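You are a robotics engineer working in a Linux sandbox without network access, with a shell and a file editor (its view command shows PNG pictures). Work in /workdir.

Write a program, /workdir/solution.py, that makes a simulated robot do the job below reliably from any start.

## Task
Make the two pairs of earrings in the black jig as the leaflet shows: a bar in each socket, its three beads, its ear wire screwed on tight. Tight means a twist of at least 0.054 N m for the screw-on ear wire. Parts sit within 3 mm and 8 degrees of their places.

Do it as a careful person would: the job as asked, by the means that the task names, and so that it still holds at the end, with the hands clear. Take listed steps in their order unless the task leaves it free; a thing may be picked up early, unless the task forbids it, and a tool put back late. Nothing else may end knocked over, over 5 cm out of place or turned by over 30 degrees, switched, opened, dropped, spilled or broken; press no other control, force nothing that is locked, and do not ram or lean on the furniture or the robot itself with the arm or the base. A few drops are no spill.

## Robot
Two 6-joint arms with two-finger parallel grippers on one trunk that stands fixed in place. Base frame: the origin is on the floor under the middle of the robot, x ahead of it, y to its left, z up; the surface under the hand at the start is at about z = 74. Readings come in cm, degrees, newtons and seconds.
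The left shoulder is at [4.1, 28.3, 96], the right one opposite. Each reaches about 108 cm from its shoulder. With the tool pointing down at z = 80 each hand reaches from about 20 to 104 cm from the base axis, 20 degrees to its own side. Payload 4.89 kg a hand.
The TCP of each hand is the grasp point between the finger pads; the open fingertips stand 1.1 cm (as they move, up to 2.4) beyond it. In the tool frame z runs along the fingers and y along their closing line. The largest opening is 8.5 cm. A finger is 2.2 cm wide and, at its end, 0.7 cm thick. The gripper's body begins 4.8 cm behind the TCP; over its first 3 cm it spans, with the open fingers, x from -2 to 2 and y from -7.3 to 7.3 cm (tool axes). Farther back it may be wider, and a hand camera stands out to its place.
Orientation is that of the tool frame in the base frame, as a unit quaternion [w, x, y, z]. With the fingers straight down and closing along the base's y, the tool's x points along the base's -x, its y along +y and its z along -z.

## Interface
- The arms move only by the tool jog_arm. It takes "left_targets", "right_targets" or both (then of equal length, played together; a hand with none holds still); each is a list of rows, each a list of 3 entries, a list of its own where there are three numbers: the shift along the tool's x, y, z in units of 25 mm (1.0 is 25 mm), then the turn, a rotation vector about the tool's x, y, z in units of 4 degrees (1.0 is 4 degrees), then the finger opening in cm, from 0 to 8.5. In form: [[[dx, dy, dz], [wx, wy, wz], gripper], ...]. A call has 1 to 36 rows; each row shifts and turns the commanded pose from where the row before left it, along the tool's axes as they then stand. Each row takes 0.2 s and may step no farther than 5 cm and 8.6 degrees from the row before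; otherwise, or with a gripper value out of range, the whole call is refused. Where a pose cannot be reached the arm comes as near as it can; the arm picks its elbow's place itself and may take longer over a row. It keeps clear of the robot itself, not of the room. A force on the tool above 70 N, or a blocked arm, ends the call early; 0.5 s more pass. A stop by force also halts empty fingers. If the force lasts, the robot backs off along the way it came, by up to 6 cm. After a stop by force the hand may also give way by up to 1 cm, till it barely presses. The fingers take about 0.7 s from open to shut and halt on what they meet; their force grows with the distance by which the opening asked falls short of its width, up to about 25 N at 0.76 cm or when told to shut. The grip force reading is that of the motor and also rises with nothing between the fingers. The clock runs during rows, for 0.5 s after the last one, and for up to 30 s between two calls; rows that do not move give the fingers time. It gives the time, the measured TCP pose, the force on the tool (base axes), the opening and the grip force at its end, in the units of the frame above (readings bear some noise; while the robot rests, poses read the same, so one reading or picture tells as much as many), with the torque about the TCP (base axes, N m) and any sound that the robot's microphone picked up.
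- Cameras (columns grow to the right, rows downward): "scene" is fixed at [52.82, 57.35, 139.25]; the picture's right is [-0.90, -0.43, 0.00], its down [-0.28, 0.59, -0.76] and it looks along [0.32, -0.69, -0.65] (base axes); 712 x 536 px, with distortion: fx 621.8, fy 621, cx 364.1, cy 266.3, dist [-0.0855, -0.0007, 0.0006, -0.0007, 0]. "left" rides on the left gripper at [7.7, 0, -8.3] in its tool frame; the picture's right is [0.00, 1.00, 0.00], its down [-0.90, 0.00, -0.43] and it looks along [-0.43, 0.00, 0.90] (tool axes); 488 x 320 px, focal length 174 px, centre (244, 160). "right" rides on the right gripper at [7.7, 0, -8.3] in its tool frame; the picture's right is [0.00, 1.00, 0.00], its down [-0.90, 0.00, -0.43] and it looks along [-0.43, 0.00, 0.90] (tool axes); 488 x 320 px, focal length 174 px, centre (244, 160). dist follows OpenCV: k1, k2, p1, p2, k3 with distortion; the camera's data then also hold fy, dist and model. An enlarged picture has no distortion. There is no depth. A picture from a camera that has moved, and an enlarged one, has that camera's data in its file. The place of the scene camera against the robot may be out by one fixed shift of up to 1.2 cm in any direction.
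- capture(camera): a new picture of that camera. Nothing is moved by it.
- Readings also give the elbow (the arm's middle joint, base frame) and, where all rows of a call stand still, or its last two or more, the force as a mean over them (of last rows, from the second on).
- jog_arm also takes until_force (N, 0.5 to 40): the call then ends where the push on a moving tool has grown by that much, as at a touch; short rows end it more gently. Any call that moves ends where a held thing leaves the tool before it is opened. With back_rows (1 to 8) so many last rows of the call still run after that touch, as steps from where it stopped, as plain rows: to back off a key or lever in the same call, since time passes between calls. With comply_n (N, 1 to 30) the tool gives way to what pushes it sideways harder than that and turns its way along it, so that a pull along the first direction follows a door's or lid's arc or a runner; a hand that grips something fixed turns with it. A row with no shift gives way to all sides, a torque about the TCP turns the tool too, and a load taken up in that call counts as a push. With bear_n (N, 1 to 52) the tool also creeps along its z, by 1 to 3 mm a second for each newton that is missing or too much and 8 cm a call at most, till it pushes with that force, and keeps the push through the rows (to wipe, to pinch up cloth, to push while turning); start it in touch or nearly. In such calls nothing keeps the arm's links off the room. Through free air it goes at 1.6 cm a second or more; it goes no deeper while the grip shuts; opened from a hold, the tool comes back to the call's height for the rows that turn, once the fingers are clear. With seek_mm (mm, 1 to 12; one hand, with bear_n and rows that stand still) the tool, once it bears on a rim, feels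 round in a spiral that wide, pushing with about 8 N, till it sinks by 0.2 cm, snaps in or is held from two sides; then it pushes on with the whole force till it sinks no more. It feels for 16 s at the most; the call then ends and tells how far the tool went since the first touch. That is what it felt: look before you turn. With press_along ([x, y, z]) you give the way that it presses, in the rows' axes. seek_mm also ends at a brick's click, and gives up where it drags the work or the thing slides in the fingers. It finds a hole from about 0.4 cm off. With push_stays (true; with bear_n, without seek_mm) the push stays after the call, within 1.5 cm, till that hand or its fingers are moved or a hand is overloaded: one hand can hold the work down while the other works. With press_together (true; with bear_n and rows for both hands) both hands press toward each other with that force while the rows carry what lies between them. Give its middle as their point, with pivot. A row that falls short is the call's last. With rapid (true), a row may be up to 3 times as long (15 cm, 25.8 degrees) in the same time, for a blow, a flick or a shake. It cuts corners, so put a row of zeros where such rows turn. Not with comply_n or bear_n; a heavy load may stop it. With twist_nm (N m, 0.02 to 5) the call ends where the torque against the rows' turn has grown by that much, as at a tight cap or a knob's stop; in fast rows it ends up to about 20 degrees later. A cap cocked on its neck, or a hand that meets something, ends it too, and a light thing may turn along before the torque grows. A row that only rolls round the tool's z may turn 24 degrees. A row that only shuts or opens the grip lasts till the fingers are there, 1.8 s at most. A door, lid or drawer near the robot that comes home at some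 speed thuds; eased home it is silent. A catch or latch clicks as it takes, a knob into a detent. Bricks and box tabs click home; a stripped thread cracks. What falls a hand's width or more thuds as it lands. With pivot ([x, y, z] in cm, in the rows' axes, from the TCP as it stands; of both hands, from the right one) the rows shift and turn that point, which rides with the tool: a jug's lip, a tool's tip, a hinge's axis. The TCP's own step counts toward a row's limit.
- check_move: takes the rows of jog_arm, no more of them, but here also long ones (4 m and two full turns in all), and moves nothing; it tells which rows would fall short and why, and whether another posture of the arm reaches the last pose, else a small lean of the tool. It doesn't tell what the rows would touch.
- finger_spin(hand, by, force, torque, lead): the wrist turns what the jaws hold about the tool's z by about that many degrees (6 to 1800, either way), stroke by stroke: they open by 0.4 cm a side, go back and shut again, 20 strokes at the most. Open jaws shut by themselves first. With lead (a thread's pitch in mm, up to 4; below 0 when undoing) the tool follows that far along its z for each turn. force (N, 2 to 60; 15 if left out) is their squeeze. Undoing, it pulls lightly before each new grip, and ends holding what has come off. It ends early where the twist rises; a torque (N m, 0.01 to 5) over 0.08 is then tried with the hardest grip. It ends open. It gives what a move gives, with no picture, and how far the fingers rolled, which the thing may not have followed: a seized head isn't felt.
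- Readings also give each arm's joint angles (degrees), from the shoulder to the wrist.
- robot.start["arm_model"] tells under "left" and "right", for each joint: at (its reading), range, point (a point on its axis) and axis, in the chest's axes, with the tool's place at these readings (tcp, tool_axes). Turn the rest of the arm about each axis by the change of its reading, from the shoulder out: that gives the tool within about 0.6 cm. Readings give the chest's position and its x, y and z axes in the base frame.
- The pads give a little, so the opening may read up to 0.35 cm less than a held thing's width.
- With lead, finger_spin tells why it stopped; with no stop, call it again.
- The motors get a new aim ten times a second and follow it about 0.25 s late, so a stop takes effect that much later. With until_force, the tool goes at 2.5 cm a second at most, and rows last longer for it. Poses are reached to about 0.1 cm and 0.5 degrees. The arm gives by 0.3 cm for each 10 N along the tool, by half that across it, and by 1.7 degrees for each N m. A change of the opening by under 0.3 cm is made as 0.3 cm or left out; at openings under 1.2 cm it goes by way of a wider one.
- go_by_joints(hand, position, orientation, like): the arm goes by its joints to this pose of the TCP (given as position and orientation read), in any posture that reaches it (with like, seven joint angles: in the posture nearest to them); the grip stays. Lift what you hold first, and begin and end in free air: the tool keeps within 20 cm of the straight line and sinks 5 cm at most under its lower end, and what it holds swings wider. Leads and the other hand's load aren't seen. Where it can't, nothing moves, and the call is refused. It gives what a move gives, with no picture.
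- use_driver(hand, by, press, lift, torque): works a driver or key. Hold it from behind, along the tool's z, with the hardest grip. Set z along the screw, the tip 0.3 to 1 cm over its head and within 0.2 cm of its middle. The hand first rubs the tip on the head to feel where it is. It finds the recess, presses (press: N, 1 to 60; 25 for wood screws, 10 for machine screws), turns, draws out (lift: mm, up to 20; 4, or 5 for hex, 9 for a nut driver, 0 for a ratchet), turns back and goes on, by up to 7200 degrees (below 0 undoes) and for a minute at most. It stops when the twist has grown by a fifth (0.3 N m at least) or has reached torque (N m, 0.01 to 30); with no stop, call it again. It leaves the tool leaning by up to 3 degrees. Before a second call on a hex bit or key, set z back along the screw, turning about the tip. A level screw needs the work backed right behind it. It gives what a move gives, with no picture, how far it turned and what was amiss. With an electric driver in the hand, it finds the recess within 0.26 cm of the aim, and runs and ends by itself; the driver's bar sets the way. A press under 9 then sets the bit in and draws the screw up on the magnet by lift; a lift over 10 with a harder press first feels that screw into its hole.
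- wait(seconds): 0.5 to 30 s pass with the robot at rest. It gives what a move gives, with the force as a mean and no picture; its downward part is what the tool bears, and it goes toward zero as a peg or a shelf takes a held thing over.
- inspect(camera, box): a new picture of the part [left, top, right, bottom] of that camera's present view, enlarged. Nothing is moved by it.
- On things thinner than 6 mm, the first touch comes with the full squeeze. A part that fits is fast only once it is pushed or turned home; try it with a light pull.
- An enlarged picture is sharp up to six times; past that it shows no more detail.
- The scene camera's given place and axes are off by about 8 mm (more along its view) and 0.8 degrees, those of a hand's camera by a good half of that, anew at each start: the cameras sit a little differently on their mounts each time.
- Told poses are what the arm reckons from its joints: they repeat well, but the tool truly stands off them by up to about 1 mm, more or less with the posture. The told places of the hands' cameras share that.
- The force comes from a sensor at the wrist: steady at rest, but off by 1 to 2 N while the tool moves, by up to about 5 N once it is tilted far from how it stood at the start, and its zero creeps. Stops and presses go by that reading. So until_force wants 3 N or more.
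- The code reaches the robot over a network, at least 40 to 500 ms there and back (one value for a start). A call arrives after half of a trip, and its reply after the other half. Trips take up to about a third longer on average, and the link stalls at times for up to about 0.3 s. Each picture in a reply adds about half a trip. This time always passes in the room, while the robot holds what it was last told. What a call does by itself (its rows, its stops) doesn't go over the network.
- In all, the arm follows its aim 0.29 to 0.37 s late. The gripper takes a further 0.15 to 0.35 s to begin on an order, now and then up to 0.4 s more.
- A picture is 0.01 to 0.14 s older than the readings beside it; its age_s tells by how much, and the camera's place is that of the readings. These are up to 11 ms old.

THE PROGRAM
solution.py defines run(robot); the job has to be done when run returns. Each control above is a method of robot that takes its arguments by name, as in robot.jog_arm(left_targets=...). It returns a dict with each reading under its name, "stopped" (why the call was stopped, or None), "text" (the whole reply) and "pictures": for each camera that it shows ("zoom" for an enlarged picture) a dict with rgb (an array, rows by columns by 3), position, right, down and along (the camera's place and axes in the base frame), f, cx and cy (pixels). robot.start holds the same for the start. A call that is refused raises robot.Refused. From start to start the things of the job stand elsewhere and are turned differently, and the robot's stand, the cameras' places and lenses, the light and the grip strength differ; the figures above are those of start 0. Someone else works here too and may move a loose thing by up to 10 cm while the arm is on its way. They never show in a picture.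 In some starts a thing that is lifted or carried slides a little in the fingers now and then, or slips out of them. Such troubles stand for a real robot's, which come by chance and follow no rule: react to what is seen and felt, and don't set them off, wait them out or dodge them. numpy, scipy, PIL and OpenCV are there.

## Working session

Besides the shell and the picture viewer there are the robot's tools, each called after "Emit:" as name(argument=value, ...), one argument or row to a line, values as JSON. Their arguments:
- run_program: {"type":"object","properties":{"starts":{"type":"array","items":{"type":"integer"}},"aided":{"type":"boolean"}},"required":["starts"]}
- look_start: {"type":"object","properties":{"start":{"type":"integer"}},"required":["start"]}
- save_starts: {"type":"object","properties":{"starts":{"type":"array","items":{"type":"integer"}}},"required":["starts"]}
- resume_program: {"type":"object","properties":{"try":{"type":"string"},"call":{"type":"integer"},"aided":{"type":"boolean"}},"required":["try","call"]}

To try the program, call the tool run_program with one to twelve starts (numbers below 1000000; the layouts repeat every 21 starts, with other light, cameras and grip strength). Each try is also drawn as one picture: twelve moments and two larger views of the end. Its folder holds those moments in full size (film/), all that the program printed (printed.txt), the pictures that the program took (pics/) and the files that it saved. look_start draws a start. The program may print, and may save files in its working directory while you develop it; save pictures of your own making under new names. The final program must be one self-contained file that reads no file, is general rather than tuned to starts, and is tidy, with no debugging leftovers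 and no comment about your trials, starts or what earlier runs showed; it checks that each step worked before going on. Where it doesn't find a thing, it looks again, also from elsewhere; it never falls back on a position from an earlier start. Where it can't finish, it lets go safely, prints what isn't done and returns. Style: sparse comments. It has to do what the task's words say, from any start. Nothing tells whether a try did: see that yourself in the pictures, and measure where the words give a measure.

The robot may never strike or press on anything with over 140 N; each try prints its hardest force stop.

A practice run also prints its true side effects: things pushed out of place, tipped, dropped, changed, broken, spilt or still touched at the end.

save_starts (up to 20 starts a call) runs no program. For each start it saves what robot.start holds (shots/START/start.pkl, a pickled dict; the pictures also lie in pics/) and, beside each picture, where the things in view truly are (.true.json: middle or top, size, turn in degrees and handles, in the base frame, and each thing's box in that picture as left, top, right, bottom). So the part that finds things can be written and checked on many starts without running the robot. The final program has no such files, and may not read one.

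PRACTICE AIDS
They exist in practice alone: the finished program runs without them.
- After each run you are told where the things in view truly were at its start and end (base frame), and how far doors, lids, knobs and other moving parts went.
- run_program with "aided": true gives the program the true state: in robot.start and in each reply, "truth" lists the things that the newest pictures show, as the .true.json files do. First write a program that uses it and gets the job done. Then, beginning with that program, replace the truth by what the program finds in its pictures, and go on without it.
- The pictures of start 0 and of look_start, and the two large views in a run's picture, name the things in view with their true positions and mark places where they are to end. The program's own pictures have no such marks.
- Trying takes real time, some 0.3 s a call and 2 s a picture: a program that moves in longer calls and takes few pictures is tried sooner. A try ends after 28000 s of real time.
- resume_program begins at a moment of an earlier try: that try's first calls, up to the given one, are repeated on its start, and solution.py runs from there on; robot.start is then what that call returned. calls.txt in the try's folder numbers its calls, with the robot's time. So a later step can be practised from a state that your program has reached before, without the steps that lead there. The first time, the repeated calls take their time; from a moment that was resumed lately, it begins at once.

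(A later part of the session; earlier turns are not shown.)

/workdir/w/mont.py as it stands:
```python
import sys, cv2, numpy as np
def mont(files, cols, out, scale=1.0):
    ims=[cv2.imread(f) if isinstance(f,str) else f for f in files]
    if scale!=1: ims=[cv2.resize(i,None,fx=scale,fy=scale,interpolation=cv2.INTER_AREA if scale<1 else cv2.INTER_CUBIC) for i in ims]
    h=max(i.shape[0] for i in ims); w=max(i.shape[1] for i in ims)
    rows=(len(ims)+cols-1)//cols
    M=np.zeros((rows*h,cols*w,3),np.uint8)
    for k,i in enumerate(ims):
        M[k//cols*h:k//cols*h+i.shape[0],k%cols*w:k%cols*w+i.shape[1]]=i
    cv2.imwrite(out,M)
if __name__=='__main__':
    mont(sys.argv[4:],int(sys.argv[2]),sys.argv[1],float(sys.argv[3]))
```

View /workdir/w/m1.png

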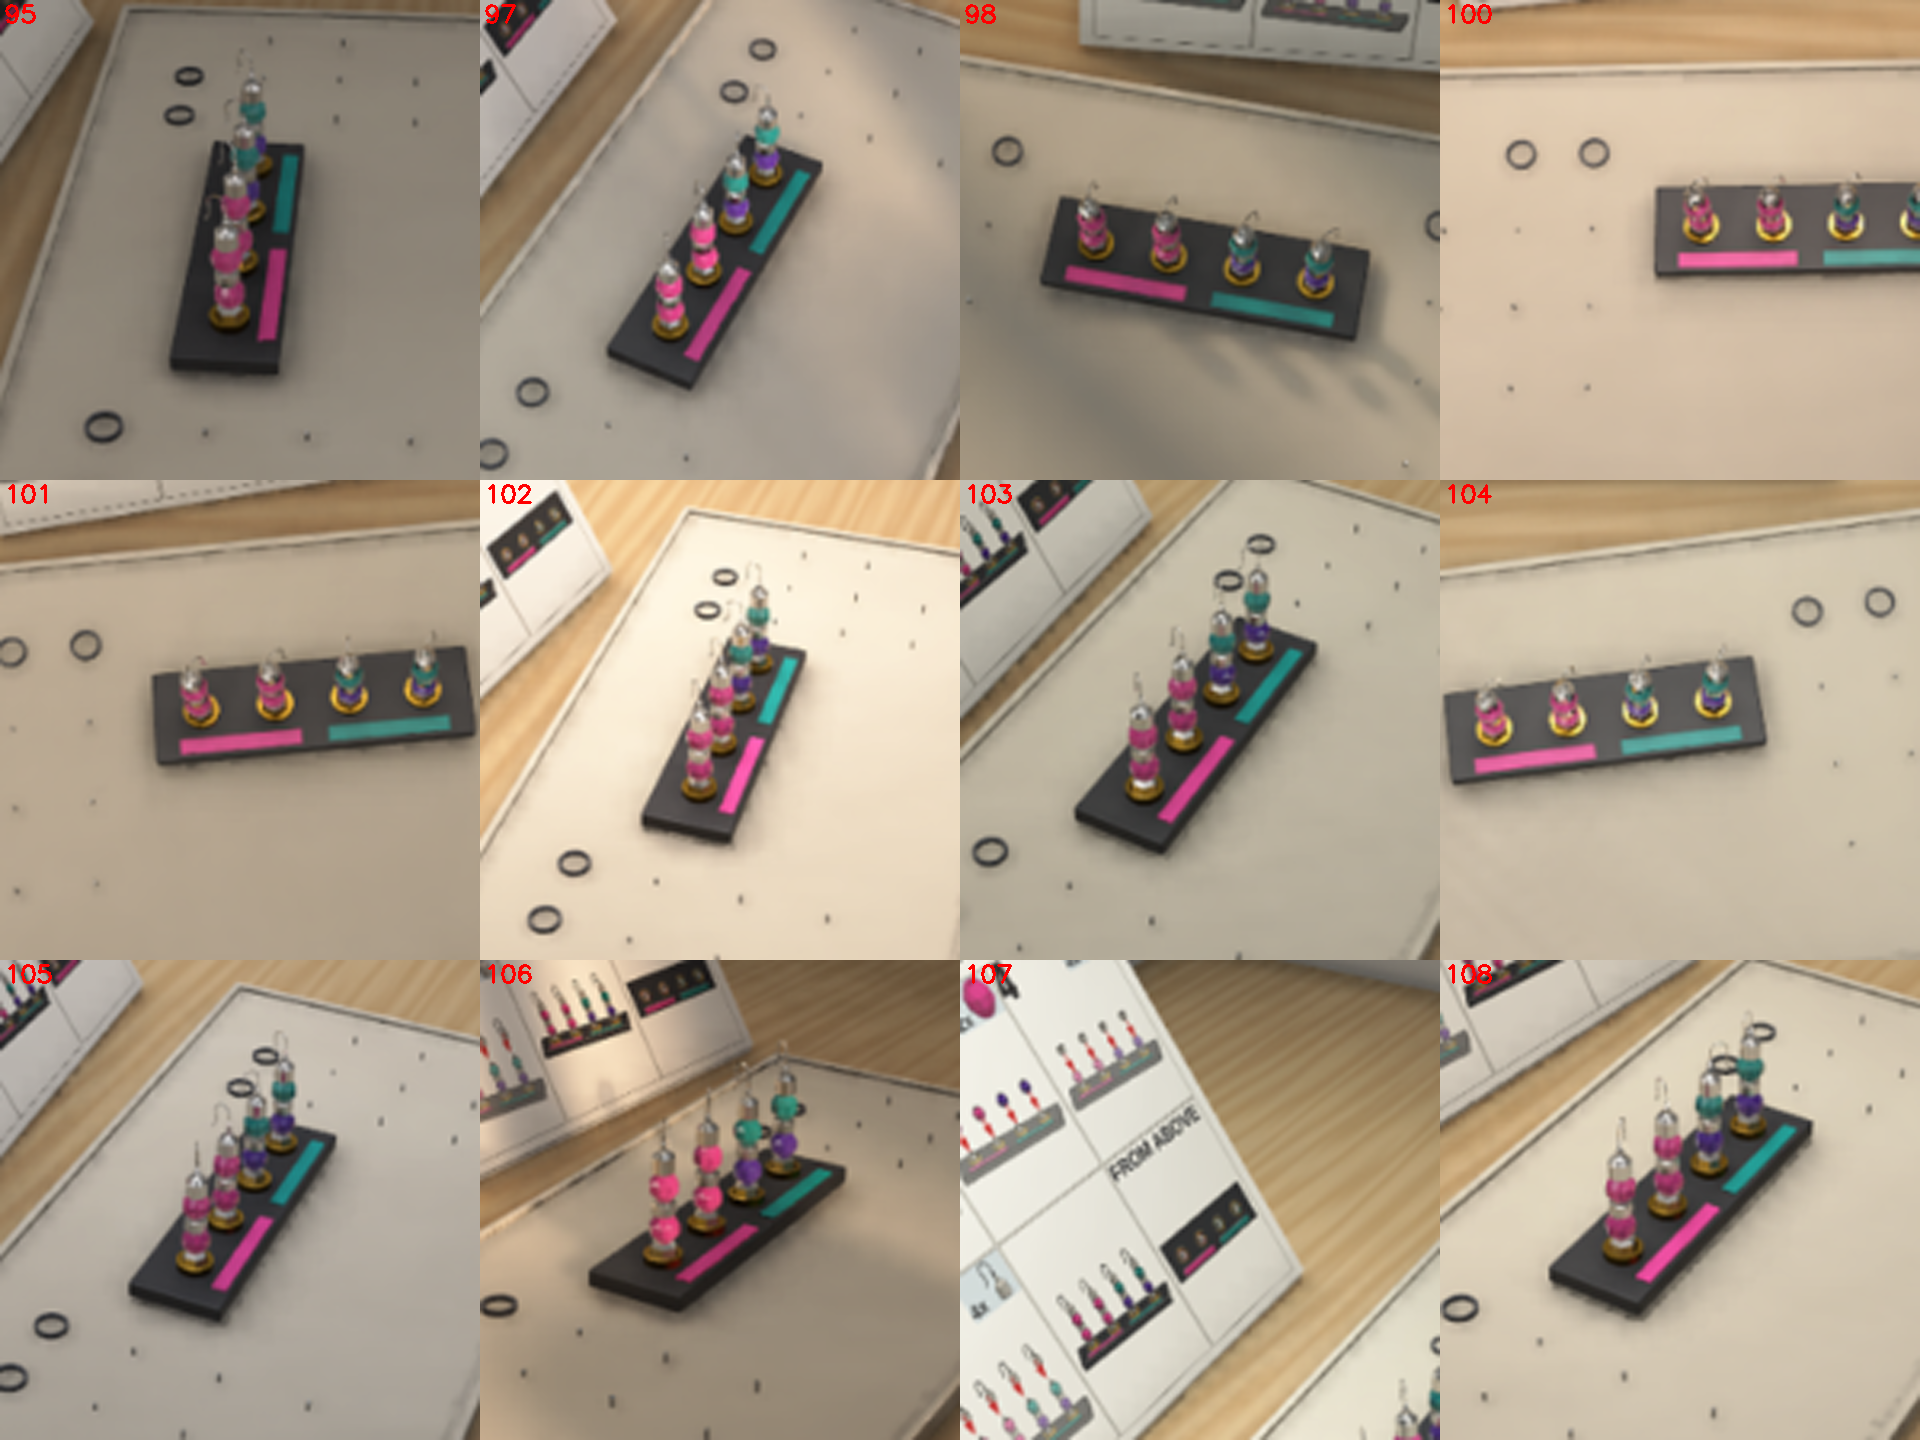

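```bash
cd /workdir && python3 w/mont.py w/m1.png 1 2.2 runs/051_start107/film/11_*.png runs/051_start100/film/11_*.png && cmp solution.py runs/051_start107/solution.py && echo same && grep -nE "open\(|imwrite|pickle|truth|\.save" solution.py; python3 -m py_compile solution.py && echo ok
```

```text
same
ok
```

View /workdir/w/m1.png

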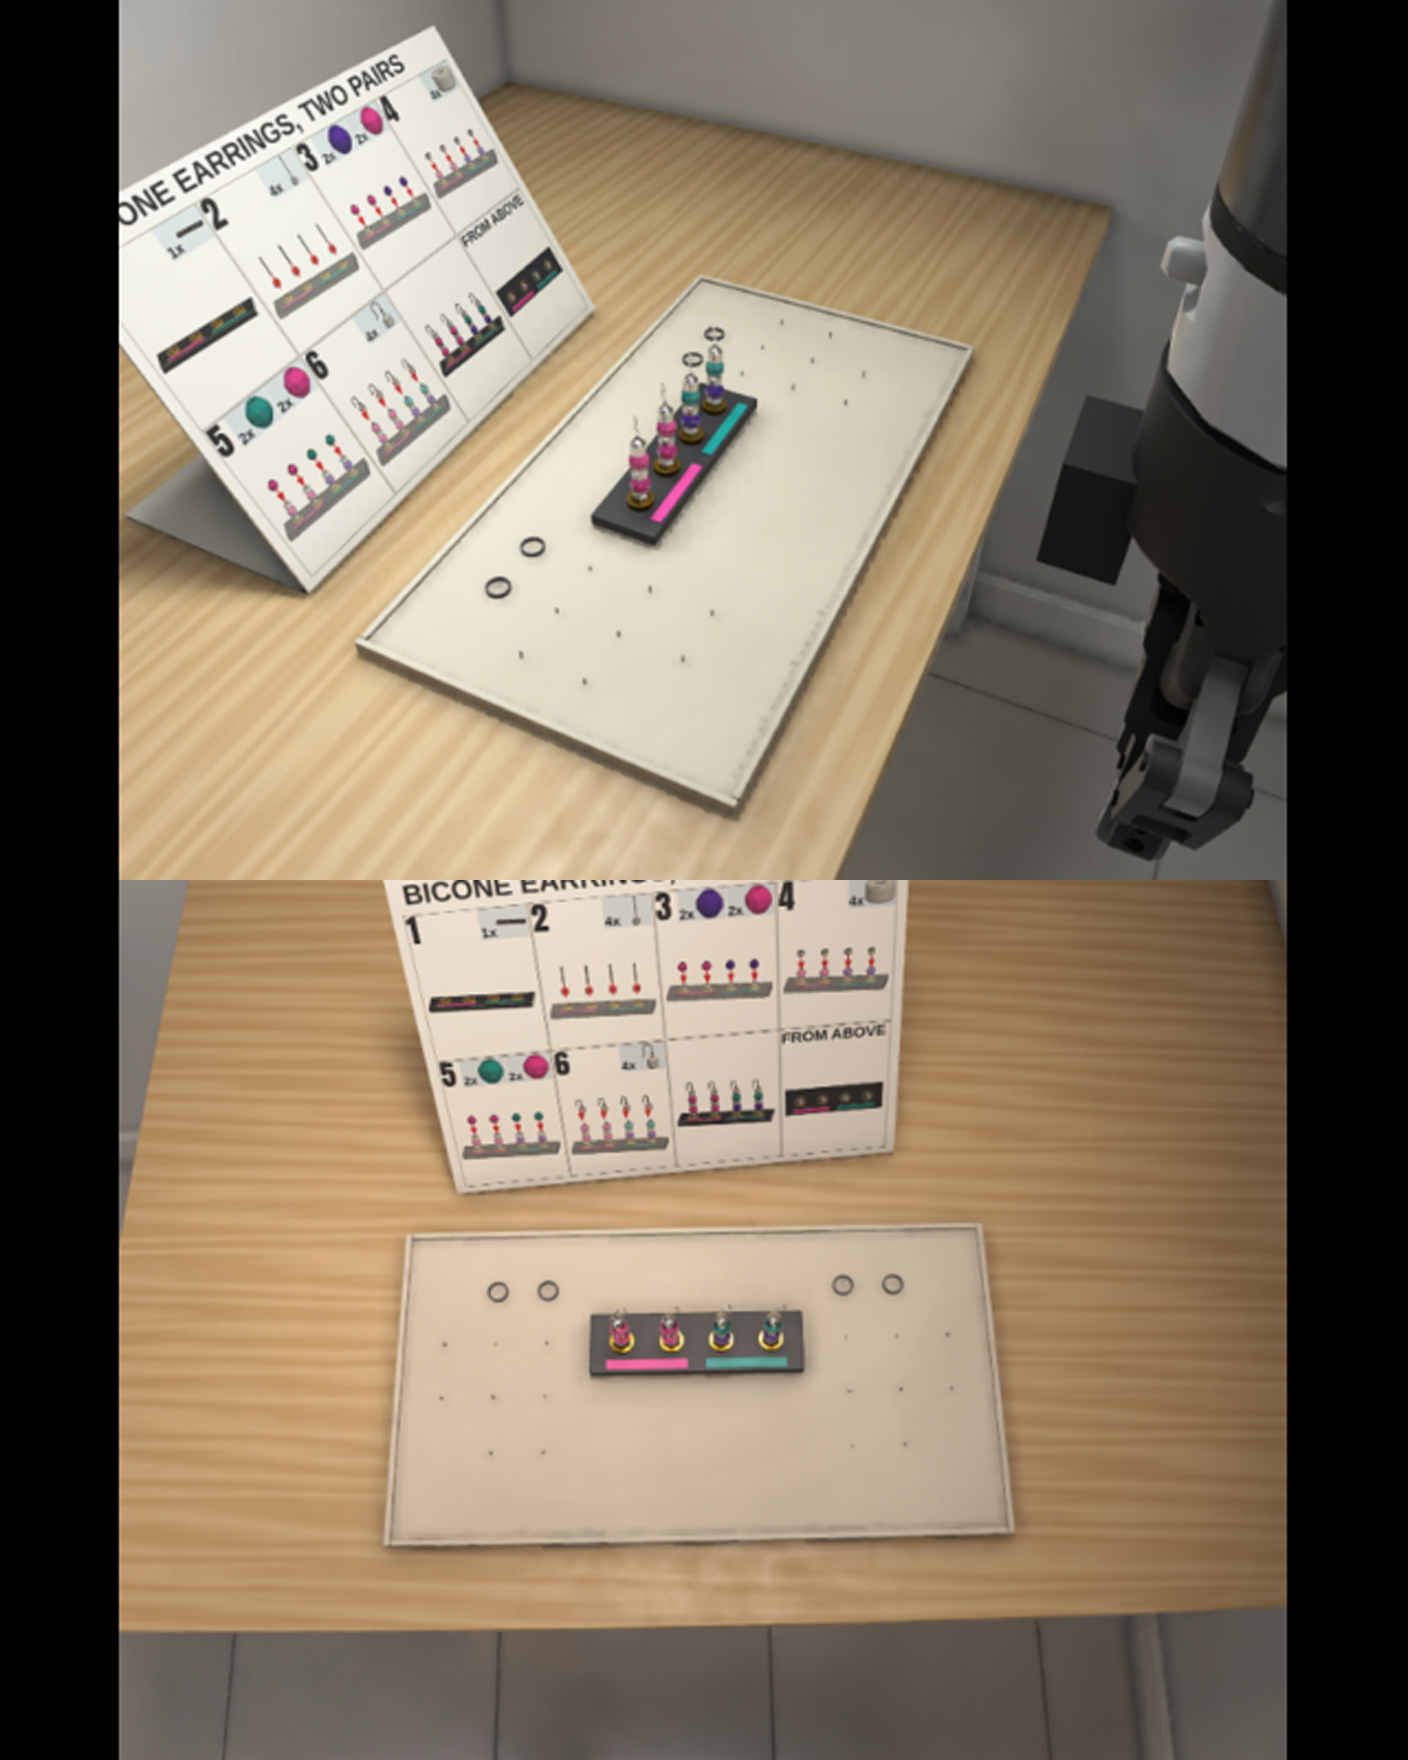

